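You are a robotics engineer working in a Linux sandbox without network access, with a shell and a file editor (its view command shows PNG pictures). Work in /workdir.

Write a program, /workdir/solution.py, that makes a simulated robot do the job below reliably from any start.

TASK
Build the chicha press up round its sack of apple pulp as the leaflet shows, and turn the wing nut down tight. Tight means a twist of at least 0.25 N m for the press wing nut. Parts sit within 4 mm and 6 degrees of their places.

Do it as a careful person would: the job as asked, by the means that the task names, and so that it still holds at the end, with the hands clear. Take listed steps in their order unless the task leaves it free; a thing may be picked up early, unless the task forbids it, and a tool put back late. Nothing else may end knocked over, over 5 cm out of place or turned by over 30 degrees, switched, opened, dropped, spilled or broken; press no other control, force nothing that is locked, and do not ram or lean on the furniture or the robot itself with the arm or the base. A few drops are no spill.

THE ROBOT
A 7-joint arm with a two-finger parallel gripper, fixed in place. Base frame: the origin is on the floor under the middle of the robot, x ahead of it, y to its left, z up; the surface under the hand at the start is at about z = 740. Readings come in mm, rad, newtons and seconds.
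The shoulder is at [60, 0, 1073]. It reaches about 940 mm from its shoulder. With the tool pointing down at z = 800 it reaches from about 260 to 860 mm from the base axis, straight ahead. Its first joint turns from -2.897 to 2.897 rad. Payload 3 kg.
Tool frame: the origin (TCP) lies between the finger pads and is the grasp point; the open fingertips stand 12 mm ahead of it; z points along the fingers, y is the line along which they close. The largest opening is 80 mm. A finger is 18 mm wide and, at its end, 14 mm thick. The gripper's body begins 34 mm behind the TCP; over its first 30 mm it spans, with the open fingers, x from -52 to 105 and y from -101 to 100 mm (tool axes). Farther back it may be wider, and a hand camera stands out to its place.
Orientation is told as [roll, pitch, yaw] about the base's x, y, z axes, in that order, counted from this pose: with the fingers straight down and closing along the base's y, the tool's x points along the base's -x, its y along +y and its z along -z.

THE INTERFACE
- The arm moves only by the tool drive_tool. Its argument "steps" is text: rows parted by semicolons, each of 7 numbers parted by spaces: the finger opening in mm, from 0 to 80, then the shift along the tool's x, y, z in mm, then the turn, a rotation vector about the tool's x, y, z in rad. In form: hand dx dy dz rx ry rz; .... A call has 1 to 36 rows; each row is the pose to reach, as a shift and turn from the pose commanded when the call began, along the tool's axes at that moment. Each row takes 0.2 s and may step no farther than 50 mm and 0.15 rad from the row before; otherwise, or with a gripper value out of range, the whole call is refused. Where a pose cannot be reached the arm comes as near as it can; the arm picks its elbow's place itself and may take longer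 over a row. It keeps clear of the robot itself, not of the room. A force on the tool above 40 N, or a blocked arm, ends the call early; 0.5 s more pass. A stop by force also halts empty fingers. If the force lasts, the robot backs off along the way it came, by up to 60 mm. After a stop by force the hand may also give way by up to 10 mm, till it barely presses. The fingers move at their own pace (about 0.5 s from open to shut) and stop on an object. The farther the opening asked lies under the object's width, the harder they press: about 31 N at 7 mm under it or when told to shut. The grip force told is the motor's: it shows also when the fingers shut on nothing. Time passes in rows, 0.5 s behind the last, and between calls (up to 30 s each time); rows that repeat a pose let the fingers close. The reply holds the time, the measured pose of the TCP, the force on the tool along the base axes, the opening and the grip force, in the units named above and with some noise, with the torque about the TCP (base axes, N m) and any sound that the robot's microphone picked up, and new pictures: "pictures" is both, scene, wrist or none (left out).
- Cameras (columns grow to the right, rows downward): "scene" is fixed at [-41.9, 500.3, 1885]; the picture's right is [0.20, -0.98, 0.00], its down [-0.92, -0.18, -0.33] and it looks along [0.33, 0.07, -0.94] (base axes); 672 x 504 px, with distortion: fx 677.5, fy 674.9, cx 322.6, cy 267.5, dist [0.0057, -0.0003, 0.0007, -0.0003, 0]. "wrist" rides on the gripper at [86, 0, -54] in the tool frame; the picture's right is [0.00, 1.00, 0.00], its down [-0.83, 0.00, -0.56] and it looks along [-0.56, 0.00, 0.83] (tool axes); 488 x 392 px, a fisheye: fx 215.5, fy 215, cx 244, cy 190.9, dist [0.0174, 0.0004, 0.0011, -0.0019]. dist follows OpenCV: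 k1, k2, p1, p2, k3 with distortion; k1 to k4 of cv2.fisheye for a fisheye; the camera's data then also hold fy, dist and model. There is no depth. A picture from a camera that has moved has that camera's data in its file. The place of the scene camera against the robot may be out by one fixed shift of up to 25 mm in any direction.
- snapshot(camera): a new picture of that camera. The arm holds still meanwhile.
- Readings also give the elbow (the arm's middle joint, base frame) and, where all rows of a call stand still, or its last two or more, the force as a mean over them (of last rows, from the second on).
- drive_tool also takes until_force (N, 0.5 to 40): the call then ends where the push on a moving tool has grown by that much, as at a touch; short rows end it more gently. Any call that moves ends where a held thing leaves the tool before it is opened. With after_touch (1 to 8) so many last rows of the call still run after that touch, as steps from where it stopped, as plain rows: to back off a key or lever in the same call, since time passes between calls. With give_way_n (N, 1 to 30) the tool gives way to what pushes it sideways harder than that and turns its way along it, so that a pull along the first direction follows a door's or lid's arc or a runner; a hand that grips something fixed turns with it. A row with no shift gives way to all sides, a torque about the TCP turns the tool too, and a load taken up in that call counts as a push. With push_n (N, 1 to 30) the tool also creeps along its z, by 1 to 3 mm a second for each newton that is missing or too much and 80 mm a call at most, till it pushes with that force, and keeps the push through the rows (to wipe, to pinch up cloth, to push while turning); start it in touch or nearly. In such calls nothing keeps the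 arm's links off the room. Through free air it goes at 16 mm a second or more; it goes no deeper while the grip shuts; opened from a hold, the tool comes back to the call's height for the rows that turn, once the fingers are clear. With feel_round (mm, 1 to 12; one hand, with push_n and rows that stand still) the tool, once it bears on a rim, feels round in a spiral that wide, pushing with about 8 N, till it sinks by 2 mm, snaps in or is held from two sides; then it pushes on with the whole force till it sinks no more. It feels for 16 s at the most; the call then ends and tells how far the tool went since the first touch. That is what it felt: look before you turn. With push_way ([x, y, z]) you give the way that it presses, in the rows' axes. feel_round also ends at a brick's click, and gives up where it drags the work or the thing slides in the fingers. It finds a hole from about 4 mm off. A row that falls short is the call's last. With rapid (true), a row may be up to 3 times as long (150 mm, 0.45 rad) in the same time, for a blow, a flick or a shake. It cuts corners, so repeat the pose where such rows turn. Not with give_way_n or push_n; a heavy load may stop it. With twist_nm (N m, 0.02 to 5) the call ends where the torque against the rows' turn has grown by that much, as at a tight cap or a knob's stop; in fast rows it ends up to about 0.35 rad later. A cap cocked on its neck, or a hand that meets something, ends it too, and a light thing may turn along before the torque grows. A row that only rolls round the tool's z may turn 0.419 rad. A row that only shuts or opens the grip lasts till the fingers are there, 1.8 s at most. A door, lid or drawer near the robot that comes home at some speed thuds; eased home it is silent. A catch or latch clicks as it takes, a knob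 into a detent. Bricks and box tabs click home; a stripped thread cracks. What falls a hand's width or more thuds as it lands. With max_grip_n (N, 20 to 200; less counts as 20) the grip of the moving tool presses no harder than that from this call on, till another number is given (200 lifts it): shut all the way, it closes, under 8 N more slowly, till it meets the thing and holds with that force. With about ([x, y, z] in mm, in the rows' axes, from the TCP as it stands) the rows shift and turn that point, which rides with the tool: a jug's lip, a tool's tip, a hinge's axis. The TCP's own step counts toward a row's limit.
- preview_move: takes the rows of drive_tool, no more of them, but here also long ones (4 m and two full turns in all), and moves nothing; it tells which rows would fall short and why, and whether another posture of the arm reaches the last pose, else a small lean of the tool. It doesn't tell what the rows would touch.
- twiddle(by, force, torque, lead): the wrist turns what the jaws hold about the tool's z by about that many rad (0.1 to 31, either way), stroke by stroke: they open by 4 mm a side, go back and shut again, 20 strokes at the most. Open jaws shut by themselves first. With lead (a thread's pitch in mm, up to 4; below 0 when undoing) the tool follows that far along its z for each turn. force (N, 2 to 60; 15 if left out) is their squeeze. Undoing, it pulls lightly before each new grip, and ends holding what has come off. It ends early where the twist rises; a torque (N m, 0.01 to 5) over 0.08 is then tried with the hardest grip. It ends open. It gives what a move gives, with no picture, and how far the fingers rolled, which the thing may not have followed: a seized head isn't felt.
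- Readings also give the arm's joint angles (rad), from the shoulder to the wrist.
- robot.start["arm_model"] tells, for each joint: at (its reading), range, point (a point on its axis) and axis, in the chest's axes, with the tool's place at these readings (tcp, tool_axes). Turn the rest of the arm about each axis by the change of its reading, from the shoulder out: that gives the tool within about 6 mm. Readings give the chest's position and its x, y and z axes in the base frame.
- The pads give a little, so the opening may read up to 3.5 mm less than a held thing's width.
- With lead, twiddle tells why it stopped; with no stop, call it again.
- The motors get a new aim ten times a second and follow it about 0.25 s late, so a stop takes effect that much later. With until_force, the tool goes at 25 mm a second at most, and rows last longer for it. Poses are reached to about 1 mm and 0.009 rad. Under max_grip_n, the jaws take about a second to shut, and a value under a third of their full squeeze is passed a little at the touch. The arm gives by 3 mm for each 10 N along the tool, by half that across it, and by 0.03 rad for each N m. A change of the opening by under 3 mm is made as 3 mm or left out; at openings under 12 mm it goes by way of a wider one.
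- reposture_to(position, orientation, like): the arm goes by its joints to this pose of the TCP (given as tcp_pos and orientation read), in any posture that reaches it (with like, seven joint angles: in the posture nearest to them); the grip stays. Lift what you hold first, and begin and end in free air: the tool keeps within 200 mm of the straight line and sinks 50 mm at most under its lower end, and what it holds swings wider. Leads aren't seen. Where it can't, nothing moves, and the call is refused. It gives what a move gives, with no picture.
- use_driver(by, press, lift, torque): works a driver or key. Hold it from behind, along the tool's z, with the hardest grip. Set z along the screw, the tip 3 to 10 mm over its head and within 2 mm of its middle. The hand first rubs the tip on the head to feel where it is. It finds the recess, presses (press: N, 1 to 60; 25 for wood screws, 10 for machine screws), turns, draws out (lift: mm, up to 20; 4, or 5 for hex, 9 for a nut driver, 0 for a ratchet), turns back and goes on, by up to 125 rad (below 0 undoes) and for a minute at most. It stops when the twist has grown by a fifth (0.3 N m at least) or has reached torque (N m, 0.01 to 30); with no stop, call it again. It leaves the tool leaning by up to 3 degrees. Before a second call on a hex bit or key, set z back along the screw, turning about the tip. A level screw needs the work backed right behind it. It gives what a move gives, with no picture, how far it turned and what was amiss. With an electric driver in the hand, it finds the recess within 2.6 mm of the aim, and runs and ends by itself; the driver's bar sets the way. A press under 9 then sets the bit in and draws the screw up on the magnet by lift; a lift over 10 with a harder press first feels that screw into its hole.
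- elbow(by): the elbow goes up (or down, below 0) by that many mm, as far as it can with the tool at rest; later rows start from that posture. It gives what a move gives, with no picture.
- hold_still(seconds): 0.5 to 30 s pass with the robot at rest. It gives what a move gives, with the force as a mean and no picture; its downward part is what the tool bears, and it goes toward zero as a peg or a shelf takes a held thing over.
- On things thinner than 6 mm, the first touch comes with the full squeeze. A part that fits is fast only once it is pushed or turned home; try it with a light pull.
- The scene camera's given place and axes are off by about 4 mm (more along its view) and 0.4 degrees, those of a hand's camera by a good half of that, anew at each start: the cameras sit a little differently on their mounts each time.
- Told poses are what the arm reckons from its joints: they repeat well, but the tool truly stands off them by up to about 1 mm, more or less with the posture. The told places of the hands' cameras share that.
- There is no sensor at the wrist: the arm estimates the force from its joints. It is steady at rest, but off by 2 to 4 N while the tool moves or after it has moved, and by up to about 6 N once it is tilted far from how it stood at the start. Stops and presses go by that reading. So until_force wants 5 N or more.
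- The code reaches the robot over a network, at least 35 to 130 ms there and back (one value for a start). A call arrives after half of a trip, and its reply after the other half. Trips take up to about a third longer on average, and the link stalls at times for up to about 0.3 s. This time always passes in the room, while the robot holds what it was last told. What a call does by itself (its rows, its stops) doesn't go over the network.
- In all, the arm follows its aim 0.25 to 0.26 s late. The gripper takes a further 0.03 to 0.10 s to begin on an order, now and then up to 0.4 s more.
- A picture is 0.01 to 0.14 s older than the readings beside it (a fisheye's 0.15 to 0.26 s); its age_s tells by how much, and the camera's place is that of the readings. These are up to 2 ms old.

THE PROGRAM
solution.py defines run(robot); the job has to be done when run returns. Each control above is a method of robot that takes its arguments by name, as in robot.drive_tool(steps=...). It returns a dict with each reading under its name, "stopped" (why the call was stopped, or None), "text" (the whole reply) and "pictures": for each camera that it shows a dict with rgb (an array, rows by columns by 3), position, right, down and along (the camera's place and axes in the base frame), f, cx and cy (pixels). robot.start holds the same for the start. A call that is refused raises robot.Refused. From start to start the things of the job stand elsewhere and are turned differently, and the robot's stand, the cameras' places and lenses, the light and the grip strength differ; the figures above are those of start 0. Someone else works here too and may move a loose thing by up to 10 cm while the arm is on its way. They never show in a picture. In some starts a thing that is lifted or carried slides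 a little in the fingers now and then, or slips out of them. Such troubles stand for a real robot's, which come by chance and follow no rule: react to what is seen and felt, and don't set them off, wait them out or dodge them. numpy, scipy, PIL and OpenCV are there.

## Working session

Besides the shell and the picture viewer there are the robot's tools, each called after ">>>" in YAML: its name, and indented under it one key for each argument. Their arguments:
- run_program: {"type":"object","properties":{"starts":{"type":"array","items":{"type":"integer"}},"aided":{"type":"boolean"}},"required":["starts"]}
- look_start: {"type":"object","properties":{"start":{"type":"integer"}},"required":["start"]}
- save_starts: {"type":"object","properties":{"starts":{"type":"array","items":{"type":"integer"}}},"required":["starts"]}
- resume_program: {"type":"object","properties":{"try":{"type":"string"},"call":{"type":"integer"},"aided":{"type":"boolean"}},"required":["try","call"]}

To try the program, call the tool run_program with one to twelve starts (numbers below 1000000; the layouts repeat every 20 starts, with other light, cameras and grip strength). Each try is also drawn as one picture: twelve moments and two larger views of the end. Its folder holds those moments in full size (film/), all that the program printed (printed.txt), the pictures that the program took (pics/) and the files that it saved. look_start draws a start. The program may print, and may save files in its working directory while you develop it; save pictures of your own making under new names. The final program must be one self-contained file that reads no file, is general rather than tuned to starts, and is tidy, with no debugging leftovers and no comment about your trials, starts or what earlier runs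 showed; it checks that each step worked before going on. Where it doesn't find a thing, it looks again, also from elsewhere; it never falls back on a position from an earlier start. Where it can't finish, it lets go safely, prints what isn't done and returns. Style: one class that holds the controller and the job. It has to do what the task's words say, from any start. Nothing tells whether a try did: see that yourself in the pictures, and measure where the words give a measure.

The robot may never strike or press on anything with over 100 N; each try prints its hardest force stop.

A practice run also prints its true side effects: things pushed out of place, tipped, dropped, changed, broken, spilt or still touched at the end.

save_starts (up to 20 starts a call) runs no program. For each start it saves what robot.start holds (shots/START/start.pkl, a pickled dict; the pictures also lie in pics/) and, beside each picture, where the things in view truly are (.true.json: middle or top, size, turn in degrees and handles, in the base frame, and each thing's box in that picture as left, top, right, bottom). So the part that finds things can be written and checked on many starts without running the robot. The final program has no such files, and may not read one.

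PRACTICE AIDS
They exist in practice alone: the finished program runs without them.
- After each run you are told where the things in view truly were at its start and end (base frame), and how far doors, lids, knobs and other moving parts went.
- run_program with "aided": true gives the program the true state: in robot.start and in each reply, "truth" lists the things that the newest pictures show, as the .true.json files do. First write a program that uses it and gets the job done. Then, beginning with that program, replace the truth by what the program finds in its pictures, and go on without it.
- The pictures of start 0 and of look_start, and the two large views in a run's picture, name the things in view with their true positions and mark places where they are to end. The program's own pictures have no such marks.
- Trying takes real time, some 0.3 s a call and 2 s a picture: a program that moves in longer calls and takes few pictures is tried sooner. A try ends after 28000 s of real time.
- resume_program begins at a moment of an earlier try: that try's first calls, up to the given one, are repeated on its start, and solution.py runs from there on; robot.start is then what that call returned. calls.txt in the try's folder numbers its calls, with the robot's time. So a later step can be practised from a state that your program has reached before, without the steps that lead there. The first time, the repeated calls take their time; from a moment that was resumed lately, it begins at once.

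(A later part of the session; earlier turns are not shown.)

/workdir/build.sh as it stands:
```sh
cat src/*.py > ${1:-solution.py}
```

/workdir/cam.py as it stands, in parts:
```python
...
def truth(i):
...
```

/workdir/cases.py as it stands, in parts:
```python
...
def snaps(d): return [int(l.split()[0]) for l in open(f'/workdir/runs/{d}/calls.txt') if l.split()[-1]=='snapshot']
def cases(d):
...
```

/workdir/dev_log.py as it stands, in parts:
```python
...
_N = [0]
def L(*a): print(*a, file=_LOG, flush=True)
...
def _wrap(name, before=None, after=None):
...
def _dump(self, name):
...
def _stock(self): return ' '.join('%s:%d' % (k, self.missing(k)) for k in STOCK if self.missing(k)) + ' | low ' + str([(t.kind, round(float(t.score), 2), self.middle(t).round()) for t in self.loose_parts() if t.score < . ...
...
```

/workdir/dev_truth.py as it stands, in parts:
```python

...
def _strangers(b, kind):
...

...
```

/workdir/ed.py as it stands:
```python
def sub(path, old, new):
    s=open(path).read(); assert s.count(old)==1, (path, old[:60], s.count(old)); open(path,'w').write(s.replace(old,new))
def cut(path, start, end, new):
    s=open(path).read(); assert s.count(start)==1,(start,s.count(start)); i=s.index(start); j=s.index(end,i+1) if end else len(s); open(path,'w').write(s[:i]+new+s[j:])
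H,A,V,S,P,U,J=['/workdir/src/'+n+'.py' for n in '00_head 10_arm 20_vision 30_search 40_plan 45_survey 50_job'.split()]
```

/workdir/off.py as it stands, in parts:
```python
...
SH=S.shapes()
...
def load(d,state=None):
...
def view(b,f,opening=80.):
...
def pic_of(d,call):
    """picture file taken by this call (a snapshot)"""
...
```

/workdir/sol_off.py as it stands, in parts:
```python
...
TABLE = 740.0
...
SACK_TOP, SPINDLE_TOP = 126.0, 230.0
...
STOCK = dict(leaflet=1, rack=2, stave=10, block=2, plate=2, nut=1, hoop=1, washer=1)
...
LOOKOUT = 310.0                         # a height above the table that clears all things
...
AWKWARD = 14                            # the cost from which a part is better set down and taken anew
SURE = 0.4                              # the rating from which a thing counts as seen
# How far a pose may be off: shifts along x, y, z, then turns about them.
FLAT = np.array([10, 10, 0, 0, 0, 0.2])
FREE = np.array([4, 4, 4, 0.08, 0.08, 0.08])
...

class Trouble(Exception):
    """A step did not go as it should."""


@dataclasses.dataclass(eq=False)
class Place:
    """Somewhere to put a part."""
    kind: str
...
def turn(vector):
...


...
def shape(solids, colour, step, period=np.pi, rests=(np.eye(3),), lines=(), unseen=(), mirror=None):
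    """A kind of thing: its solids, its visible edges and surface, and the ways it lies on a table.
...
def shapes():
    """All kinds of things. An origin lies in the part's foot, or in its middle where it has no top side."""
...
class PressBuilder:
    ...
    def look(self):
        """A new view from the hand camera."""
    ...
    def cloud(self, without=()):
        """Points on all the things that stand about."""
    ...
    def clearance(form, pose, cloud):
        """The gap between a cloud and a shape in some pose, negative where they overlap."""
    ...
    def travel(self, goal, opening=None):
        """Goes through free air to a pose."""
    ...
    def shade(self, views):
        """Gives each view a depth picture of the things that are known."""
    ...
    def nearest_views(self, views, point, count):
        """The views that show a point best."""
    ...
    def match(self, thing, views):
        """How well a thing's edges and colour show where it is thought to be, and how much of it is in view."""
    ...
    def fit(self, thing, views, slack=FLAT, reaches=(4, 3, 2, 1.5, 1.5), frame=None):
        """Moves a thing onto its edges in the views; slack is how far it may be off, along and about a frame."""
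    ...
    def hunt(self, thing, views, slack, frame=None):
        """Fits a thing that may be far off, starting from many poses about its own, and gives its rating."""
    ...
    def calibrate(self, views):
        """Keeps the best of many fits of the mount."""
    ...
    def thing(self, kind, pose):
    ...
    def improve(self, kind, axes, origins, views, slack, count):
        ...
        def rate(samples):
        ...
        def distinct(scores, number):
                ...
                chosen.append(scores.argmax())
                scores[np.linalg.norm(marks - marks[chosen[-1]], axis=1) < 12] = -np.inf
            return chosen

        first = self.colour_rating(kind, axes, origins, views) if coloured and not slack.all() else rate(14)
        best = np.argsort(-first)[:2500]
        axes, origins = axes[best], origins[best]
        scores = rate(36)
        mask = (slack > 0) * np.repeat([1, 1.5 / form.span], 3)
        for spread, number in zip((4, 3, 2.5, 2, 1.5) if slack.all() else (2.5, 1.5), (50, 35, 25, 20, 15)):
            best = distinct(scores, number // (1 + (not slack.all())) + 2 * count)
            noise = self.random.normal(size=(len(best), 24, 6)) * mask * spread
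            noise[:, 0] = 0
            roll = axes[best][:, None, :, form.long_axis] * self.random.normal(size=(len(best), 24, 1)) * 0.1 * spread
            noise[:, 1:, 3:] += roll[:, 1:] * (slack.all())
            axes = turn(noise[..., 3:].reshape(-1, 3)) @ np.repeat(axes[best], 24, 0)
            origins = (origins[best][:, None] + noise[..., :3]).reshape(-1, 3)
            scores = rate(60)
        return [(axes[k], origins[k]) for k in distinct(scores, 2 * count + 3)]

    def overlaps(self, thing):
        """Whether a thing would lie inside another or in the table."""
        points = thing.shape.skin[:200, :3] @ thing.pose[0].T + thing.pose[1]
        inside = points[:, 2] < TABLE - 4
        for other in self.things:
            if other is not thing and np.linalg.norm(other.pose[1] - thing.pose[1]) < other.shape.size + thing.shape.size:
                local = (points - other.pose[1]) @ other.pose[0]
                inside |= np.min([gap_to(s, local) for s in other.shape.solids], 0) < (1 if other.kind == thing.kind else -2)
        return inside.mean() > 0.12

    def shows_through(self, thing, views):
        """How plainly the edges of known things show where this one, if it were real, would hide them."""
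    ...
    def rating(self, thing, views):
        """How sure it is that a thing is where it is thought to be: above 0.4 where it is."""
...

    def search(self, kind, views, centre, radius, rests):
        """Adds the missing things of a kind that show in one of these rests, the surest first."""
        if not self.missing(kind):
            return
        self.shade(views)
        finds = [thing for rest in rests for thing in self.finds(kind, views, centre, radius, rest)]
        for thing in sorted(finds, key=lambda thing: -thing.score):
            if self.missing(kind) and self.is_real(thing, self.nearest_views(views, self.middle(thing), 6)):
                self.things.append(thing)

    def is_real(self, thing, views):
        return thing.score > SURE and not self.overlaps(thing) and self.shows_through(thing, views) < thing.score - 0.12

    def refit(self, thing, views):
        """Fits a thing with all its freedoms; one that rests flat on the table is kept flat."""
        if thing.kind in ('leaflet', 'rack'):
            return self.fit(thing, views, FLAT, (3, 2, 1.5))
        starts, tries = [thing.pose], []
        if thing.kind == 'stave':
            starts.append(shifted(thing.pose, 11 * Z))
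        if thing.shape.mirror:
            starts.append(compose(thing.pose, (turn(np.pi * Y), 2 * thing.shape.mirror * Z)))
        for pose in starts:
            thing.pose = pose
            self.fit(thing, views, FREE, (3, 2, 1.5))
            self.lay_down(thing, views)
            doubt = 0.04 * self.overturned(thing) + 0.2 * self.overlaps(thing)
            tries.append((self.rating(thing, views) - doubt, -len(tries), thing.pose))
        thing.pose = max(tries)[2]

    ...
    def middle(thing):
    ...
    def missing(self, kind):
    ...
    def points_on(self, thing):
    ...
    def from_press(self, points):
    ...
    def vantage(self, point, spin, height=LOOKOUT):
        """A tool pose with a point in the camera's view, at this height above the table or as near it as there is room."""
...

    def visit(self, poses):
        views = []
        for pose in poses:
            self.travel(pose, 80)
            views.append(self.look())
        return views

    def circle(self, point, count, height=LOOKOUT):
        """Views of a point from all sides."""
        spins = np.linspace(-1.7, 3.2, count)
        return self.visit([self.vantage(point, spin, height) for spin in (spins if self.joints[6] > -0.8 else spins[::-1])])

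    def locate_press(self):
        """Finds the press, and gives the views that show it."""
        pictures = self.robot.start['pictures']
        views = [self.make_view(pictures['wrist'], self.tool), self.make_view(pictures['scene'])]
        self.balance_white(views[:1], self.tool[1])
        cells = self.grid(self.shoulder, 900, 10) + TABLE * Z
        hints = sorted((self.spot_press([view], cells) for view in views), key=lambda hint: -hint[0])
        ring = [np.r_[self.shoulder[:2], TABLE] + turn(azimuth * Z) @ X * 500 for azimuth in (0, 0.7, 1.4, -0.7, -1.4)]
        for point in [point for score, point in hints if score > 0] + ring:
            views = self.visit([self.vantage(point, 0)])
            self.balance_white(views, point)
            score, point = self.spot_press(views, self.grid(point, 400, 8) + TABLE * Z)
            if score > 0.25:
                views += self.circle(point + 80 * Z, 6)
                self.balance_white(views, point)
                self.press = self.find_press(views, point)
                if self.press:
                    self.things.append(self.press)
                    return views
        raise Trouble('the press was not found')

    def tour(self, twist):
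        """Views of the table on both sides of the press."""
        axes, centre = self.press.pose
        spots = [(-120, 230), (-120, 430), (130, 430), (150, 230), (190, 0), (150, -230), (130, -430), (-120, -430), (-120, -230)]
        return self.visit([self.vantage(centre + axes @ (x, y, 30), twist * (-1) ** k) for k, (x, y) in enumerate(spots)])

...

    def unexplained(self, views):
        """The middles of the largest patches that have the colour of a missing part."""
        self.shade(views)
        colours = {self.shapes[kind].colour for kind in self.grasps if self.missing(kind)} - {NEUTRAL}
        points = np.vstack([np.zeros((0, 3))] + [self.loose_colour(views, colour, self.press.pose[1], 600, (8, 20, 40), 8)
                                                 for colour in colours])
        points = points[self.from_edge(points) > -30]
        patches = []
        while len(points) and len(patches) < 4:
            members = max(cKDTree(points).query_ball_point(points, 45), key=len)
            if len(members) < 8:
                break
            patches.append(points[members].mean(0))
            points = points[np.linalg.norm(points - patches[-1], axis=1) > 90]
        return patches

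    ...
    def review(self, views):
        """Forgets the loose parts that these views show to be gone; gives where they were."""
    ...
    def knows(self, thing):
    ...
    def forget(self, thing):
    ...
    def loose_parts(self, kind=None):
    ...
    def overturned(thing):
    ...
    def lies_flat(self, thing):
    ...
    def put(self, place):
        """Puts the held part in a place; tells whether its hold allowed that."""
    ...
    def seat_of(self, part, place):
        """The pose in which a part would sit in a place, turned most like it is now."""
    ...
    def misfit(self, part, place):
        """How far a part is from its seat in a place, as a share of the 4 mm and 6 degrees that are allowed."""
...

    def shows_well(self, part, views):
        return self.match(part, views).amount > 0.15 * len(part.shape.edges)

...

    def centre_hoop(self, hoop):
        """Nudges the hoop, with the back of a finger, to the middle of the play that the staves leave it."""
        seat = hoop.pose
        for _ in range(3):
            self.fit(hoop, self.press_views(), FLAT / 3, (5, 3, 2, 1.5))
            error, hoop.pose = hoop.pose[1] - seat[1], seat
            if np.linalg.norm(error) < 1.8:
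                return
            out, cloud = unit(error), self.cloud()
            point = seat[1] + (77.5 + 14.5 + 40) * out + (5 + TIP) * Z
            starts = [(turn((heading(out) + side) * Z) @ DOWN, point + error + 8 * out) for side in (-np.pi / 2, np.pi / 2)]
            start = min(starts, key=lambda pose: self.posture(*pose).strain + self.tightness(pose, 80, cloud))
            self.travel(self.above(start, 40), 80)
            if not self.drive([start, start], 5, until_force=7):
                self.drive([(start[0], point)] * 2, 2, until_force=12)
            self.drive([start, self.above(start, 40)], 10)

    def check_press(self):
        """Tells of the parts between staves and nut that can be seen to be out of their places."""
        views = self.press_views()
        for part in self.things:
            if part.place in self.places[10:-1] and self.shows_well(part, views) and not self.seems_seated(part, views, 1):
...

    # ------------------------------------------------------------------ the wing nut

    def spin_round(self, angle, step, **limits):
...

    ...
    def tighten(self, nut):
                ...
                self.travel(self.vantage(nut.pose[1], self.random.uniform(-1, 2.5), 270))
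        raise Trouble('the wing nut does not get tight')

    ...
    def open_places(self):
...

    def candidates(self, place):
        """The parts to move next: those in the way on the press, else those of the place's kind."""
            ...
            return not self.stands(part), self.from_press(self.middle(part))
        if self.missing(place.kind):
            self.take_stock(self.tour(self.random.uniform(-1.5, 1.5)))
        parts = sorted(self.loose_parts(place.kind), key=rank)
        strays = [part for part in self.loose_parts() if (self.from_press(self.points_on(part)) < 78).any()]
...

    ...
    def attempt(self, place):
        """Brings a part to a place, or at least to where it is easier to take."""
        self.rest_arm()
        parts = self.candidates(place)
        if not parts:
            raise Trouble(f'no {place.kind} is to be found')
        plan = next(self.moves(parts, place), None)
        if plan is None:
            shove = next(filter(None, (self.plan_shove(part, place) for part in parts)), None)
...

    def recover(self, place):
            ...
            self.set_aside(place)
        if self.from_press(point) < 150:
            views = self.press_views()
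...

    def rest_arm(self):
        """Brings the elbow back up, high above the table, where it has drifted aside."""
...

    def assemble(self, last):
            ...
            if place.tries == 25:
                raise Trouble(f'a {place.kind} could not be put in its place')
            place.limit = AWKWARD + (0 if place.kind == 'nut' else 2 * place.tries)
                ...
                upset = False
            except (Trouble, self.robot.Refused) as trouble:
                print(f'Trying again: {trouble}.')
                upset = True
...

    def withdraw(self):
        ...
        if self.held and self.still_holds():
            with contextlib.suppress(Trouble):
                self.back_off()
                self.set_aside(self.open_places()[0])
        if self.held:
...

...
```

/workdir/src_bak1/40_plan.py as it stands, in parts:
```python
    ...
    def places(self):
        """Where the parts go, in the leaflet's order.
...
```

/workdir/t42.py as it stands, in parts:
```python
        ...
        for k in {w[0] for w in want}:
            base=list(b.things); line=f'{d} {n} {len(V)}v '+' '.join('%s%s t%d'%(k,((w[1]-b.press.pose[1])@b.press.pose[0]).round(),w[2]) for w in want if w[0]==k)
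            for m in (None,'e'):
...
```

```bash
cd /workdir && export OMP_NUM_THREADS=1 OPENBLAS_NUM_THREADS=1 && cat > t43.py <<'E'
from cases import *
for d in sys.argv[1:]:
    for n,b,V,pt,want in cases(d):
        base=list(b.things); t0=time.time(); line=f'{d} {n} {len(V)}v '
        S.STOCK.update({k:sum(t.kind==k for t in base)+1+sum(w[0]==k for w in want) for k in b.grasps})
        ks=list({w[0] for w in want}); ks+=[k for k in ('block','hoop','washer','nut') if k not in ks]
        for k in ks:
            m=len(b.things); b.search(k,V,pt,170,[*SH[k].rests,None])
            for t in b.things[m:]:
                e=min([np.linalg.norm(b.middle(t)-w[1]) for w in want if w[0]==k],default=99)
                near=b.nearest_views(V,b.middle(t),6); am=b.match(t,near).amount/len(t.shape.edges)
                sup=min(b.clearance(t.shape,t.pose,b.cloud([t])),b.points_on(t)[:,2].min()-TABLE)
                line+=' %s %.2f a%.2f s%.0f %s'%(k,t.score,am,sup,'ok%.0f'%e if e<6 else 'X'+str(((b.middle(t)-b.press.pose[1])@b.press.pose[0]).round().astype(int)).replace('  ',' '))
                if e>=6: b.forget(t)
        print(line,'| want',len(want),flush=True)
E
export NOBUILD=1; (timeout 560 python t43.py 024_start48 023_start63  > o1.txt 2>&1 &  timeout 560 python t43.py 023_start65 023_start70 > o2.txt 2>&1; wait); cat o1.txt o2.txt
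```

```text
024_start48 216 8v  stave 0.71 a1.42 s-1 X[ 15 -60 108] stave 0.63 a2.08 s2 ok1 hoop 0.62 a0.12 s-2 X[-43 -4  9] | want 1
024_start48 304 4v  stave 0.84 a2.17 s-1 ok2 block 0.43 a0.99 s-2 X[ 261 -252  23] hoop 0.58 a0.31 s-2 X[ -5 -36 36] washer 0.65 a0.44 s-4 X[ -4 -78  6] | want 1
024_start48 320 4v  stave 0.86 a1.93 s3 ok3 block 0.45 a1.40 s25 X[ 268 -193  85] | want 1
024_start48 364 4v  stave 0.87 a2.18 s-0 ok1 block 0.42 a1.72 s-0 X[260  5 22] hoop 0.67 a0.06 s-2 X[18 16 18] washer 0.87 a0.25 s-1 X[64 30 10] | want 1
023_start63 82 8v  stave 0.86 a2.08 s-4 ok1 | want 1
023_start63 133 8v  stave 0.89 a1.90 s-4 ok1 block 0.41 a0.27 s25 X[ 61 -121 265] | want 1
023_start63 197 4v  stave 0.86 a1.80 s-4 ok1 stave 0.84 a2.10 s-0 ok1 | want 2
023_start63 245 8v  stave 0.85 a3.16 s-0 ok0 hoop 0.62 a0.12 s-2 X[22 34 9] | want 1
023_start63 285 4v  stave 0.85 a2.01 s-0 ok1 stave 0.81 a2.21 s-0 ok1 stave 0.80 a1.51 s-0 X[ 67 -410  6] block 0.48 a1.15 s20 X[ 268 -429  53] | want 2
023_start63 331 4v  stave 0.87 a2.11 s-0 ok1 stave 0.77 a1.61 s-0 ok2 block 0.78 a1.82 s-0 ok1 | want 3
023_start63 365 8v  stave 0.46 a2.24 s-5 X[ 0 -30 133] | want 1
023_start63 405 8v  stave 0.85 a2.96 s-0 ok1 block 0.46 a1.39 s25 X[ 236 -210  98] | want 1
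023_start63 532 8v  stave 0.58 a1.78 s-0 ok1 hoop 0.53 a0.17 s-2 X[-42 -7  9] | want 2
023_start63 551 8v  stave 0.67 a1.84 s-0 ok1 block 0.52 a0.36 s25 X[ 19 -169 268] hoop 0.68 a0.08 s-2 X[-42  2  9] | want 2
023_start63 580 8v  stave 0.75 a1.71 s0 ok1 | want 2
023_start63 604 8v  stave 0.86 a1.99 s-0 ok1 stave 0.81 a1.51 s-0 ok1 | want 2
023_start63 612 8v  stave 0.88 a3.18 s-0 ok1 stave 0.87 a3.10 s-0 ok1 | want 2
023_start65 57 8v  stave 0.83 a2.03 s-0 ok1 | want 1
023_start65 84 4v  plate 0.69 a1.58 s2 ok3 block 0.51 a0.27 s22 X[195 326 80] washer 0.66 a1.12 s3 X[ -5 125 27] | want 1
023_start65 112 4v  plate 0.87 a1.29 s2 ok2 washer 0.66 a1.09 s-0 X[ -9 120 25] | want 1
023_start65 160 4v  block 0.41 a0.71 s-4 X[374 396 34] | want 4
023_start65 194 4v  hoop 0.72 a1.11 s2 X[ 2 1 82] | want 1
023_start65 304 4v  plate 0.81 a1.27 s2 ok2 block 0.54 a0.28 s25 X[214 340 81] washer 0.65 a1.13 s4 X[-12 124 30] | want 1
023_start65 484 4v  plate 0.76 a1.65 s2 ok2 washer 0.61 a0.99 s18 X[ 10 142 42] | want 1
023_start65 507 4v  plate 0.82 a1.41 s2 ok2 washer 0.65 a1.06 s-4 X[-10 118 22] | want 1
023_start70 83 8v  stave 0.71 a3.31 s2 ok2 block 0.40 a1.36 s25 X[ 271 -132  78] hoop 0.40 a0.21 s-2 X[-38 -24 10] | want 1
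023_start70 132 8v  stave 0.72 a1.98 s-2 ok1 stave 0.70 a2.92 s0 ok2 block 0.49 a0.97 s25 X[ 128 -105 219] hoop 0.73 a0.04 s-2 X[ 7 37 10] | want 2
023_start70 200 8v  stave 0.78 a3.00 s-1 ok2 block 0.53 a0.44 s25 X[145 -85 212] hoop 0.58 a0.26 s-2 X[-41  0 10] | want 1
023_start70 250 8v  stave 0.84 a2.66 s-0 ok1 stave 0.80 a2.98 s-0 ok0 hoop 0.55 a0.18 s-2 X[-3 40 10] | want 2
023_start70 306 8v  stave 0.83 a2.97 s-0 ok1 stave 0.82 a1.93 s-4 ok1 block 0.83 a2.79 s-0 X[-184 103  22] hoop 0.52 a0.25 s-2 X[-41 -3  9] washer 0.52 a0.24 s-4 X[-74 -43  6] | want 2
023_start70 565 4v  stave 0.82 a2.07 s1 ok3 stave 0.77 a2.18 s2 ok3 stave 0.74 a1.84 s-0 ok2 hoop 0.45 a0.45 s-2 X[-43 -8  9] | want 3
023_start70 577 8v  stave 0.83 a3.03 s1 ok3 stave 0.78 a3.01 s2 ok2 stave 0.77 a2.94 s-0 ok2 block 0.46 a0.89 s7 X[ 61 -104 117] hoop 0.51 a0.61 s-2 X[-43 -8  9] | want 3
023_start70 597 4v  stave 0.78 a1.88 s-0 ok2 stave 0.73 a1.48 s2 ok3 block 0.86 a1.92 s-0 X[-184 103  22] hoop 0.49 a0.27 s-2 X[-26 -27  9] washer 0.67 a0.32 s-4 X[-263 -34  6] | want 2
023_start70 606 8v  stave 0.81 a2.74 s-0 ok2 stave 0.73 a2.96 s0 ok3 block 0.87 a2.74 s-0 X[-183 102  22] hoop 0.60 a0.20 s-9 X[-305 -118  10] washer 0.70 a0.41 s-4 X[-263 -35  6] | want 2
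```

```bash
cd /workdir && export OMP_NUM_THREADS=1 OPENBLAS_NUM_THREADS=1 && cat > e2.py <<'E'
from ed import *
cut(S,"        mask = (slack > 0) * np.repeat(","    def overlaps(self",'''        mask = (slack > 0) * np.repeat([1, 1.5 / form.span], 3)
        rounds = ((4, 50), (3, 35), (2.5, 25), (2, 20), (1.5, 15)) if slack.all() else ((2.5, 25), (1.5, 17))
        for spread, number in rounds:
            best = distinct(scores, number + 2 * count)
            noise = self.random.normal(size=(len(best), 24, 6)) * mask
            if slack.all():
                lengthwise = self.random.normal(size=(len(best), 8, 2, 1)) * [[4], [0.15]]
                noise[:, -8:] = 0.2 * noise[:, -8:] + (lengthwise * axes[best][:, None, None, :, form.long_axis]).reshape(-1, 8, 6)
            noise[:, 0] = 0
            axes = turn(spread * noise[..., 3:].reshape(-1, 3)) @ np.repeat(axes[best], 24, 0)
            origins = (origins[best][:, None] + spread * noise[..., :3]).reshape(-1, 3)
            scores = rate(60)
        return [(axes[k], origins[k]) for k in distinct(scores, 2 * count + 3)]

''')
cut(S,"    def is_real(self","    def refit(self",'''    def is_real(self, thing, views):
        """Whether enough of a thing shows, well enough, and it stands on something and hides what lies behind it."""
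        shown = min(1, self.match(thing, views).amount / (0.9 * len(thing.shape.edges)))
        gap = min(self.clearance(thing.shape, thing.pose, self.cloud([thing])), self.points_on(thing)[:, 2].min() - TABLE)
        return (shown * thing.score > SURE and gap < 7 and not self.overlaps(thing)
                and self.shows_through(thing, views) < thing.score - 0.12)

''')
E
python e2.py && cat > t44.py <<'E'
from cases import *
d=sys.argv[1]; N=[int(x) for x in sys.argv[2:]]
for n,b,V,pt,want in cases(d):
    if n not in N: continue
    base=list(b.things); line=f'{d} {n} {len(V)}v '; k=want[0][0]; S.STOCK[k]=sum(t.kind==k for t in base)+len(want)+(n==216)
    for VV in (V,V[:4]):
      for rep in range(5):
        b.things=list(base)
        for _ in range(2): b.search(k,VV,pt,170,[None])
        line+=' '+(','.join('%.2f/%.0f'%(t.score,min(np.linalg.norm(b.middle(t)-w[1]) for w in want if w[0]==k)) for t in b.things[len(base):]) or '-')
      line+=' ||'
    print(line,flush=True)
E
bash build.sh sol_off.py; export NOBUILD=1; (timeout 560 python t44.py 023_start63 365 532 551 580  > o1.txt 2>&1 &  (python t44.py 023_start70 132 565; python t44.py 024_start48 216;python t44.py 023_start68 238 272 343) > o2.txt 2>&1; wait); cat o1.txt o2.txt
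```

```text
023_start63 365 8v  0.42/12 0.67/3 0.61/6 0.63/4 0.66/4 || 0.71/3 0.71/3 0.57/9 0.55/10 0.71/3 ||
023_start63 532 8v  0.50/5 0.58/1,0.61/1 0.59/1,0.52/1 0.55/3,0.61/1 0.51/4,0.62/1 || 0.49/3 0.54/1 0.44/7 0.60/1,0.47/3 0.58/1,0.46/3 ||
023_start63 551 8v  0.66/1,0.46/3 0.67/1,0.46/1 0.59/2,0.60/1 0.66/1,0.45/2 0.66/1,0.46/2 || 0.58/1,0.51/1 0.55/1,0.44/3 0.58/1 0.44/5 0.58/1,0.46/4 ||
023_start63 580 8v  0.75/1,0.51/1 0.75/1,0.50/2 0.75/1,0.49/19 0.75/1,0.41/2 0.75/1 || - - - - - ||
023_start70 132 8v  0.72/1,0.70/2 0.72/1,0.70/2 0.72/1,0.70/2 0.72/1,0.70/2 0.72/1,0.71/1 || 0.65/2,0.63/2 0.65/2,0.63/2 0.65/2,0.63/2 0.65/2,0.57/5 0.65/2,0.63/2 ||
023_start70 565 4v  0.82/3,0.78/3,0.74/2 0.82/3,0.74/2,0.73/2 0.82/3,0.78/3,0.74/2 0.82/3,0.78/3,0.74/2 0.82/3,0.78/3,0.74/2 || 0.82/3,0.77/3,0.74/2 0.82/3,0.78/2,0.74/2 0.82/3,0.78/3,0.74/2 0.82/3,0.77/3,0.74/2 0.82/3,0.78/3,0.74/2 ||
024_start48 216 8v  0.70/29,0.64/1 0.70/29,0.64/1 0.70/29,0.63/1 0.70/29,0.63/1 0.70/29,0.63/1 || 0.62/1,0.69/29 0.62/1,0.59/26 0.64/28,0.62/1 0.67/30,0.62/1 0.68/29,0.62/1 ||
023_start68 238 4v  0.64/3 0.61/3 0.63/3 0.64/3 0.64/3 || 0.61/4 0.64/3 0.64/3 0.64/3 0.63/3 ||
023_start68 272 8v  0.64/2 0.63/1 0.65/2 0.64/1 0.63/1 || - - - - - ||
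023_start68 343 4v  0.72/3 0.73/3 0.72/3 0.73/3 0.73/3 || 0.72/3 0.72/3 0.72/2 0.73/3 0.73/3 ||
```

```bash
cd /workdir && grep -h "'nut', 0\." runs/02[2-4]*/log.txt | grep -o "'nut', 0\.[0-9]*" | sort | uniq -c; grep -h "'plate', 0\." runs/02[2-4]*/log.txt | grep -o "'plate', 0\.[0-9]*" | sort | uniq -c | tr '\n' ' '; cat > e3.py <<'E'
from ed import *
sub(H,'''class Trouble(Exception):
    """A step did not go as it should."""
''','''class Trouble(Exception):
    """A step did not go as it should."""


class Failure(Exception):
    """The job can't be finished."""
''')
sub(H,"SURE = 0.4                              # the rating from which a thing counts as seen\n","")
cut(S,"    def search(self, kind,","    def refit(self",'''    def search(self, kind, views, centre, radius, rests, guesses=(), sure=0.4):
        """Adds the missing things of a kind that show in one of these rests, or as guessed; the surest come first."""
        if not self.missing(kind):
            return
        self.shade(views)
        finds = [thing for rest in rests for thing in self.finds(kind, views, centre, radius, rest)]
        for thing in sorted(finds + [t for t in guesses if t.kind == kind], key=lambda thing: -thing.score):
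            near = self.nearest_views(views, self.middle(thing), 6)
            if self.missing(kind) and thing.score * self.exposure(thing, near) > sure and self.is_real(thing, near):
                self.things.append(thing)
                if not self.lies_flat(thing):
                    thing.score = self.hunt(thing, near, FREE)

    def exposure(self, thing, views):
        """1 where enough of a thing's edges are in view to trust its rating, down to 0 where none are."""
        return min(1, self.match(thing, views).amount / (0.9 * len(thing.shape.edges)))

    def is_real(self, thing, views):
        """Whether a thing has room, rests on something, and hides what lies behind it."""
        gap = min(self.clearance(thing.shape, thing.pose, self.cloud([thing])), self.points_on(thing)[:, 2].min() - TABLE)
        return gap < 7 and not self.overlaps(thing) and self.shows_through(thing, views) < thing.score - 0.12

''')
cut(U,"    def visit(self","    def locate_press(",'''    def visit(self, poses):
        """Views from these poses, or from as near to them as the arm gets."""
        views = []
        for pose in poses:
            with contextlib.suppress(Trouble):
                self.travel(pose, 80)
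            views.append(self.look())
        return views

    def circle(self, point, count, height=LOOKOUT):
        """Views of a point from all sides."""
        spins = np.linspace(-1.6, 3.1, count) + self.random.uniform(-0.2, 0.2)
        return self.visit([self.vantage(point, spin, height) for spin in (spins if self.joints[6] > -0.8 else spins[::-1])])

''')
sub(U,"raise Trouble('the press was not found')","raise Failure('the press was not found')")
cut(U,"    def tour(self","    def unexplained(",'''    def round_press(self):
        """Points just above the table, on a way round the press."""
        spots = [(-120, 230), (-120, 430), (130, 430), (150, 230), (190, 0), (150, -230), (130, -430), (-120, -430), (-120, -230)]
        return np.c_[spots, np.full(len(spots), 30)] @ self.press.pose[0].T + self.press.pose[1]

    def tour(self, twist):
        return self.visit([self.vantage(point, twist * (-1) ** k) for k, point in enumerate(self.round_press())])

    def take_stock(self, views):
        """Finds what lies on the table, with a closer look wherever these views leave doubt."""
        self.review(views)
        for upright, kind in itertools.product((True, False), STOCK):
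            rests = self.shapes[kind].rests
            self.search(kind, views, self.press.pose[1], 600, rests[:1] if upright else rests[1:])
        for thing in [t for t in self.loose_parts() if t.score < 0.6 or not self.lies_flat(t) or self.overturned(t)]:
            if thing.doubtful and self.knows(thing):
                self.inspect(self.middle(thing))
        for point in [*self.unexplained(views), *self.random.permutation(self.round_press())[:3]]:
            if any(self.missing(kind) for kind in self.grasps):
                self.inspect(point, 170)
        self.seen_on_table += [self.middle(t)[:2] for t in self.things if t.kind != 'leaflet']

    def inspect(self, point, radius=130):
        """Takes a close look at a place, and settles what lies there."""
        def is_near(thing):
            return np.linalg.norm((self.middle(thing) - point)[:2]) < 65
        views, guesses = self.circle(point, 4, 150), []
        for thing in filter(is_near, self.loose_parts()):
            self.refit(thing, views)
            thing.score, thing.doubtful = self.rating(thing, views), False
            if thing.score < 0.65 and self.from_press(self.middle(thing)) > 100:
                guesses.append(thing)
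                self.forget(thing)
        self.review(views)
        known = len(self.things)
        for _, kind in itertools.product(range(2), self.grasps):
            self.search(kind, views, point, radius, [*self.shapes[kind].rests, None], guesses, 0.48)
        for thing in self.things[known:]:
            thing.doubtful = not is_near(thing)

''')
cut(J,"    def shows_well(self","    def centre_hoop(self",'''    def shows(self, part, views):
        return self.exposure(part, views) > 0.17

    def seems_seated(self, part, views, tolerance):
        seat = part.pose
        self.fit(part, views, FREE / 2, (5, 3, 2, 1.5))
        seated = self.match(part, views).edges > 0.33 and self.misfit(part, part.place) < tolerance
        part.pose = seat
        return seated

    def unseated(self, views, tolerance):
        """The parts that show to be out of their places. Staves can't leave theirs once the hoop is on."""
        parts = [part for part in self.things if part.place]
        hooped = any(part.kind == 'hoop' for part in parts)
        return [part for part in parts if part.kind not in ('nut', hooped and 'stave')
                and self.shows(part, views) and not self.seems_seated(part, views, tolerance)]

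    def press_views(self):
        return self.circle(self.press.pose[1] + SACK_TOP * Z, 5, 255)

    def examine(self, place, views):
        """Settles whether the part that is missing sits in a place, lies about on the press, or is not there at all."""
        part = self.thing(place.kind, place.poses[0])
        part.score = self.hunt(part, views, FREE)
        if part.score > 0.33 and self.misfit(part, place) < 0.8 and self.is_real(part, views):
            self.things.append(part)
        for _ in range(2):
            self.search(place.kind, views, self.press.pose[1], 140, [None], [part])
        for part, place in itertools.product(self.loose_parts(place.kind), self.open_places()):
            if place.kind == part.kind and self.misfit(part, place) < 0.8:
                part.pose, part.place = self.seat_of(part, place), place

    def survey_press(self):
        """Settles by close views which parts sit in their places, and what else lies on the press."""
        views = self.press_views()
        for part in self.loose_parts():
            if self.from_press(self.middle(part)) < 100:
                self.forget(part)
        for kind in filter(self.missing, self.grasps):
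            self.examine(next(place for place in self.open_places() if place.kind == kind), views)
        for part in self.unseated(views, 0.8):
            self.forget(part)
            self.examine(part.place, views)

    def check_seats(self, newest):
        """Makes sure that the newest part, and those of its kind before it, sit where they were put."""
        views, count = [self.look()], len(self.open_places())
        shown = [part for part in self.things if part.place and part.kind == newest.kind and self.shows(part, views)]
        if not any(part is newest for part in shown) or not all(self.seems_seated(part, views, 0.65) for part in shown):
            self.survey_press()
        if len(self.open_places()) > count:
            raise Trouble(f'a {self.open_places()[0].kind} does not sit in its place')

''')
cut(J,"    def check_press(self","    # ------------------------------------------------------------------ the wing nut","")
sub(J,"raise Trouble('the wing nut does not get tight')","raise Failure('the wing nut does not get tight')")
sub(J,'''    def candidates(self, place):''','''    def look_for(self, kind):
        """Searches table and press for what is missing of a kind: once, or from ever new sides if there is no other."""
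        for _ in range(1 if self.loose_parts(kind) else 4):
            if self.missing(kind):
                self.take_stock(self.tour(self.random.uniform(-1.5, 1.5)))
            if self.missing(kind):
                self.survey_press()
        if self.missing(kind) and not self.loose_parts(kind):
            raise Failure(f'a {kind} is nowhere to be found')

    def candidates(self, place):''')
sub(J,"""        if self.missing(place.kind):
            self.take_stock(self.tour(self.random.uniform(-1.5, 1.5)))
        parts = sorted""","""        parts = sorted""")
sub(J,"""        parts = self.candidates(place)
        if not parts:
            raise Trouble(f'no {place.kind} is to be found')
""","""        self.look_for(place.kind)
        if place not in self.open_places()[:1]:
            return
        parts = self.candidates(place)
""")
cut(J,"        if self.from_press(point) < 150:","    def rest_arm(",'''        self.rest_arm()
        if self.from_press(point) < 170:
            self.survey_press()
        self.inspect(point, 220)

''')
sub(J,"raise Trouble(f'a {place.kind} could not be put in its place')","raise Failure(f'a {place.kind} could not be put in its place')")
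sub(J,"except (Trouble, self.robot.Refused) as trouble:\n            left","except (Failure, Trouble, self.robot.Refused) as trouble:\n            left")
sub(J,"""            with contextlib.suppress(Trouble):
                self.check_press()
""","""            for part in self.unseated(self.press_views(), 1):
                print(f'Not sure: a {part.kind} seems to have left its place.')
""")
E
python e3.py; sed -i "/^_wrap('examine'/d" dev_log.py; cat >> dev_log.py <<'E'
_wrap('survey_press', lambda s: L(' survey press', _N[0]), lambda s, st, r: (_dump(s, 'exam_%04d.pkl' % _N[0]), L('   -> press: open', len(s.open_places()), 'missing', _stock(s), 'call', _N[0])))
_wrap('examine', None, lambda s, st, r, q, v: L('   examine', q.kind, s.places.index(q), 'filled', q not in s.open_places(), _N[0]))
E
cat >> dev_truth.py <<'E'
_wrap('survey_press', None, lambda s, st, r: [L('   UNKNOWN', k, x) for k in _NAMES for x in _strangers(s, k)])
E
bash build.sh sol_off.py; python -m pyflakes sol_off.py 2>/dev/null; sed -n '/def attempt/,$p' src/50_job.py
```

```text
      1 'nut', 0.45
     32 'nut', 0.54
      3 'nut', 0.55
      9 'nut', 0.58
      8 'nut', 0.59
     15 'nut', 0.6
      1 'plate', 0.46       7 'plate', 0.49       3 'plate', 0.5       3 'plate', 0.51      20 'plate', 0.53       6 'plate', 0.54      23 'plate', 0.55       3 'plate', 0.56       3 'plate', 0.57      38 'plate', 0.58      17 'plate', 0.59       1 'plate', 0.6      19 'plate', 0.63       5 'plate', 0.66       1 'plate', 0.69      19 'plate', 0.75       2 'plate', 0.76       1 'plate', 0.81       1 'plate', 0.82       1 'plate', 0.87     def attempt(self, place):
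        """Brings a part to a place, or at least to where it is easier to take."""
        self.rest_arm()
        self.look_for(place.kind)
        if place not in self.open_places()[:1]:
            return
        parts = self.candidates(place)
        plan = next(self.moves(parts, place), None)
        if plan is None:
            shove = next(filter(None, (self.plan_shove(part, place) for part in parts)), None)
            if shove:
                return self.shove(shove)
            plan = next(self.moves(self.neighbours(parts), place), None)
        if plan is None:
            raise Trouble(f'the {parts[0].kind} can be neither taken nor pushed free')
        self.pick(plan)
        if not self.put(plan.place):
            self.set_aside(place)
        elif plan.place is place:
            plan.part.place = place
            self.check_seats(plan.part)

    def recover(self, place):
        """After a mishap, gets the hand free and empty, and takes stock again."""
        point = np.r_[self.tool[1][:2], TABLE + 30]
        self.mishaps.append(self.tool)
        if self.held and not self.still_holds():
            self.forget(self.held.part)
            self.held = None
        self.back_off()
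        if self.held:
            self.set_aside(place)
        self.rest_arm()
        if self.from_press(point) < 170:
            self.survey_press()
        self.inspect(point, 220)

    def rest_arm(self):
        """Brings the elbow back up, high above the table, where it has drifted aside."""
        joints = self.posture(*self.tool).joints
        if abs((self.reply['elbow'] - self.shoulder) @ turn(joints[0] * Z) @ Y) < 60:
            return
        self.travel(self.vantage(self.tool[1], np.clip(self.to_polar(self.tool, self.joints[6])[5], -1.5, 3)))
        with contextlib.suppress(self.robot.Refused):
            self.note(self.robot.reposture_to(position=self.reply['tcp_pos'], orientation=self.reply['orientation'],
                                              like=self.posture(*self.tool).joints.tolist()))

    def assemble(self, last):
        """Fills the places in their order, whatever comes in between, up to a part of this kind; gives that part."""
        upset = False
        while not any(part.place and part.kind == last for part in self.things):
            place = self.open_places()[0]
            if place.tries == 25:
                raise Failure(f'a {place.kind} could not be put in its place')
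            place.limit = AWKWARD + (0 if place.kind == 'nut' else 2 * place.tries)
            place.tries += 1
            try:
                (self.recover if upset else self.attempt)(place)
                upset = False
            except (Trouble, self.robot.Refused) as trouble:
                print(f'Trying again: {trouble}.')
                upset = True
        return next(part for part in self.things if part.kind == last)

    def withdraw(self):
        """Sets down what is still held, and takes the hand clear."""
        if self.held and self.still_holds():
            with contextlib.suppress(Trouble):
                self.back_off()
                self.set_aside(self.open_places()[0])
        if self.held:
            self.drive([shifted(self.tool, (TABLE - self.tool[1][2]) * Z)], 5, until_force=7)
            self.let_go(self.opening + 10)
        if self.tool[1][2] < TABLE + LOOKOUT - 5:
            self.back_off()

    def build(self):
        try:
            views = self.locate_press() + self.tour(0.5)
            self.calibrate(views)
            self.take_stock(views)
            self.places = self.lay_out()
            hoop = self.assemble('hoop')
            with contextlib.suppress(Trouble):
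                self.centre_hoop(hoop)
            self.tighten(self.assemble('nut'))
        except (Failure, Trouble, self.robot.Refused) as trouble:
            left = ', '.join(place.kind for place in self.open_places()) if self.places else 'all'
            print(f'Giving up: {trouble}.\nNot done: the wing nut is not tight. Parts not in place: {left or "none"}.')
        else:
            print('The press is built and its wing nut is tight.')
            for part in self.unseated(self.press_views(), 1):
                print(f'Not sure: a {part.kind} seems to have left its place.')
        self.withdraw()


def run(robot):
    PressBuilder(robot).build()
```

```bash
cd /workdir && export OMP_NUM_THREADS=1 OPENBLAS_NUM_THREADS=1 && grep -h "seat fit nut" runs/024*/log.txt | cut -c1-120; cat > e3.py <<'E'
from ed import *
cut(J,"    def unseated(self","    def check_seats(self",'''    def unseated(self, views, tolerance):
        """The parts that show to be out of their places. Staves can't leave theirs once the hoop is on."""
        parts = [part for part in self.things if part.place]
        if any(part.kind == 'hoop' for part in parts):
            parts = [part for part in parts if part.kind != 'stave']
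        return [part for part in parts if self.shows(part, views) and not self.seems_seated(part, views, tolerance)]

    def press_views(self):
        return self.circle(self.press.pose[1] + SACK_TOP * Z, 5, 255)

    def examine(self, places, views):
        """Looks on the press for the parts that are missing, first in these places."""
        guesses = [self.thing(place.kind, place.poses[0]) for place in places if self.missing(place.kind)]
        for part in guesses:
            part.score = self.hunt(part, views, FREE)
            if part.score > 0.33 and self.place_of(part) and self.is_real(part, views):
                self.things.append(part)
        for _, kind in itertools.product(range(2), self.grasps):
            self.search(kind, views, self.press.pose[1], 140, [None], guesses)
        for part in filter(self.place_of, self.loose_parts()):
            part.place = self.place_of(part)
            part.pose = self.seat_of(part, part.place)

    def place_of(self, part):
        return next((place for place in self.open_places() if place.kind == part.kind and self.misfit(part, place) < 0.8), None)

    def survey_press(self):
        """Settles by close views which parts sit in their places, and what else lies on the press."""
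        views = self.press_views()
        for part in self.loose_parts():
            if self.from_press(self.middle(part)) < 100:
                self.forget(part)
        self.examine(self.open_places()[:1], views)
        for part in self.unseated(views, 0.8):
            self.forget(part)
            self.examine([part.place], views)

''')
sub(J,"""            for part in self.unseated(self.press_views(), 1):
                print(f'Not sure: a {part.kind} seems to have left its place.')
""","""            for kind in {part.kind for part in self.unseated(self.press_views(), 1)} - {'nut'}:
                print(f'Not sure: a {kind} seems to have left its place.')
""")
E
python e3.py; sed -i "/^_wrap('examine'/d" dev_log.py; cat >> dev_log.py <<'E'
_wrap('examine', None, lambda s, st, r, Q, v: L('   examine', [(q.kind, s.places.index(q), q not in s.open_places()) for q in Q], _N[0]))
E
cat > t45.py <<'E'
from cases import *
for d in sys.argv[1:]:
    T=pickle.load(open(f'runs/{d}/truth.pkl','rb')); SN=snaps(d)
    b=load(d); C=[c for c in SN if c<=33][1:]; V=[view(b,pic_of(d,c)) for c in C]
    old=[t for t in b.things if t.kind!='press']; b.things=[b.press]
    b.calibrate(V); t0=time.time(); ins=[]
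    b.inspect=lambda p,r=130: ins.append(((p-b.press.pose[1])@b.press.pose[0])[:2].round())
    b.take_stock(V)
    lost=[(t.kind,((b.middle(t)-b.press.pose[1])@b.press.pose[0]).round()) for t in old if not any(x.kind==t.kind and np.linalg.norm(b.middle(x)-b.middle(t))<12 for x in b.things)]
    new=[(t.kind,round(t.score,2),((b.middle(t)-b.press.pose[1])@b.press.pose[0]).round()) for t in b.things[1:] if not any(x.kind==t.kind and np.linalg.norm(b.middle(x)-b.middle(t))<12 for x in old)]
    print(d,len(V),'lost',lost,'new',new,'inspect',ins,'minexp %.2f'%min(b.match(t,b.nearest_views(V,b.middle(t),6)).amount/len(t.shape.edges) for t in b.things),'%.0fs'%(time.time()-t0),flush=True)
E
bash build.sh sol_off.py; export NOBUILD=1; (timeout 560 python t45.py 024_start40 024_start44 024_start45 024_start46 023_start63 023_start65 > o1.txt 2>&1 &  timeout 560 python t45.py 024_start47 024_start48 024_start50 024_start51 023_start68 023_start70 > o2.txt 2>&1; wait); cat o1.txt o2.txt
```

```text
   seat fit nut True [-0.7  0.5  0.6] [ 0.4 -1.4 -0.3] edges 0.75 
   seat fit nut True [ 0.   0.1 -0.2] [-1.1 -1.1 -0.2] edges 0.72 
   seat fit nut True [-0.3 -0.2  1.2] [-0.3 -1.6  0.4] edges 0.69 
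   seat fit nut True [-0.5 -0.1 -0.1] [-1.  -2.3 -0.3] edges 0.67 
   seat fit nut True [-0.2  0.  -0.3] [-0.7 -1.5  0.3] edges 0.70 
   seat fit nut True [ 0.2  0.1 -0.2] [-0.1 -2.  -0.5] edges 0.67 
   seat fit nut True [-0.6  0.1  0. ] [-0.7 -1.5  0. ] edges 0.71 
   seat fit nut True [ 0.1  0.7 -0.1] [-1.5  0.   0. ] edges 0.71 
024_start40 15 lost [('stave', array([156., -60.,  20.])), ('washer', array([151., -42.,   6.]))] new [] inspect [array([167., 263.]), array([155., -63.]), array([ -19., -197.]), array([ 108., -198.]), array([133.,  92.]), array([ 150., -230.]), array([150., 230.]), array([-120.,  430.])] minexp 0.93 28s
024_start44 15 lost [] new [] inspect [array([ 234., -272.]), array([ 82., 485.])] minexp 0.84 23s
024_start45 15 lost [] new [] inspect [array([ 201., -356.]), array([ 99., 494.]), array([241., 240.])] minexp 0.94 29s
024_start46 15 lost [] new [] inspect [array([-78., 112.]), array([117., 224.]), array([178., 385.])] minexp 0.97 25s
023_start63 15 lost [] new [] inspect [array([ 215., -314.]), array([ 209., -349.]), array([186., 458.])] minexp 0.87 24s
023_start65 15 lost [('rack', array([ 70., 494.,  12.]))] new [('plate', np.float64(0.51), array([ 99., 494.,  15.]))] inspect [array([ 201., -356.]), array([ 99., 494.])] minexp 0.97 29s
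024_start47 15 lost [] new [] inspect [array([ 36., 419.])] minexp 0.81 25s
024_start48 15 lost [] new [] inspect [array([164., 275.]), array([148., 395.])] minexp 0.99 24s
024_start50 15 lost [] new [] inspect [array([119., 473.])] minexp 0.82 27s
024_start51 15 lost [] new [] inspect [array([ 44., 156.]), array([154., 419.])] minexp 0.94 28s
023_start68 15 lost [('plate', array([149., 399.,   3.])), ('stave', array([ 33., 561., 110.])), ('stave', array([  24., -350.,   57.])), ('stave', array([ 223., -117.,   57.])), ('stave', array([ 226., -289.,   84.])), ('washer', array([ -4., -73.,   6.]))] new [('plate', np.float64(0.55), array([148., 395.,  15.])), ('washer', np.float64(0.76), array([137.,   3.,   6.]))] inspect [array([164., 276.]), array([148., 395.]), array([  84., -198.]), array([ -43., -199.]), array([  19., -330.]), array([ 226., -292.]), array([ 150., -230.]), array([-120.,  430.]), array([-120., -230.])] minexp 0.96 26s
023_start70 15 lost [] new [] inspect [array([125., 236.]), array([119., 473.]), array([ 91., 365.])] minexp 0.80 27s
```

```bash
cd /workdir && ls && wc -l src/*.py && cat build.sh && cat dev_a.py && wc -l dev_*.py
```

```text
base.pkl
build.sh
cam.py
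cases.py
col.py
dev_a.py
dev_b.py
dev_c.py
dev_d1.py
dev_drop.py
dev_log.py
dev_nut.py
dev_survey.py
dev_truth.py
e1.py
e2.py
e3.py
ed.py
explib.py
log.txt
m1.py
m2.py
m3.py
meas.py
o1.txt
o2.txt
off.py
old_survey_solution.py
ortho.py
pics
runs
shots
sol_off.py
solution.py
src
src_bak1
src_bak2
src_bak3
start0
t1.py
t10.py
t11.py
t12.py
t13.py
t14.py
t15.py
t16.py
t17.py
t18.py
t19.py
t2.py
t20.py
t21.py
t22.py
t23.py
t24.py
t25.py
t26.py
t27.py
t3.py
t30.py
t31.py
t32.py
t33.py
t34.py
t35.py
t36.py
t37.py
t38.py
t39.py
t4.py
t40.py
t41.py
t42.py
t43.py
t44.py
t45.py
t5.py
t6.py
t7.py
t8.py
t9.py
v
   337 src/00_head.py
   206 src/10_arm.py
   289 src/20_vision.py
   243 src/30_search.py
   260 src/40_plan.py
   146 src/45_survey.py
   441 src/50_job.py
  1922 total
cat src/*.py > ${1:-solution.py}

def run(robot):
    try:
        b = PressBuilder(_Count(robot)); b.build(); _dump(b, 'end_%04d.pkl' % _N[0]); L('END', _N[0], b.reply['time'], 'cpu %.0f' % _time.process_time())
    except Exception:
        L(_tb.format_exc())
    6 dev_a.py
   10 dev_b.py
   19 dev_c.py
   35 dev_d1.py
   35 dev_drop.py
  101 dev_log.py
   24 dev_nut.py
   20 dev_survey.py
   19 dev_truth.py
  269 total
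```

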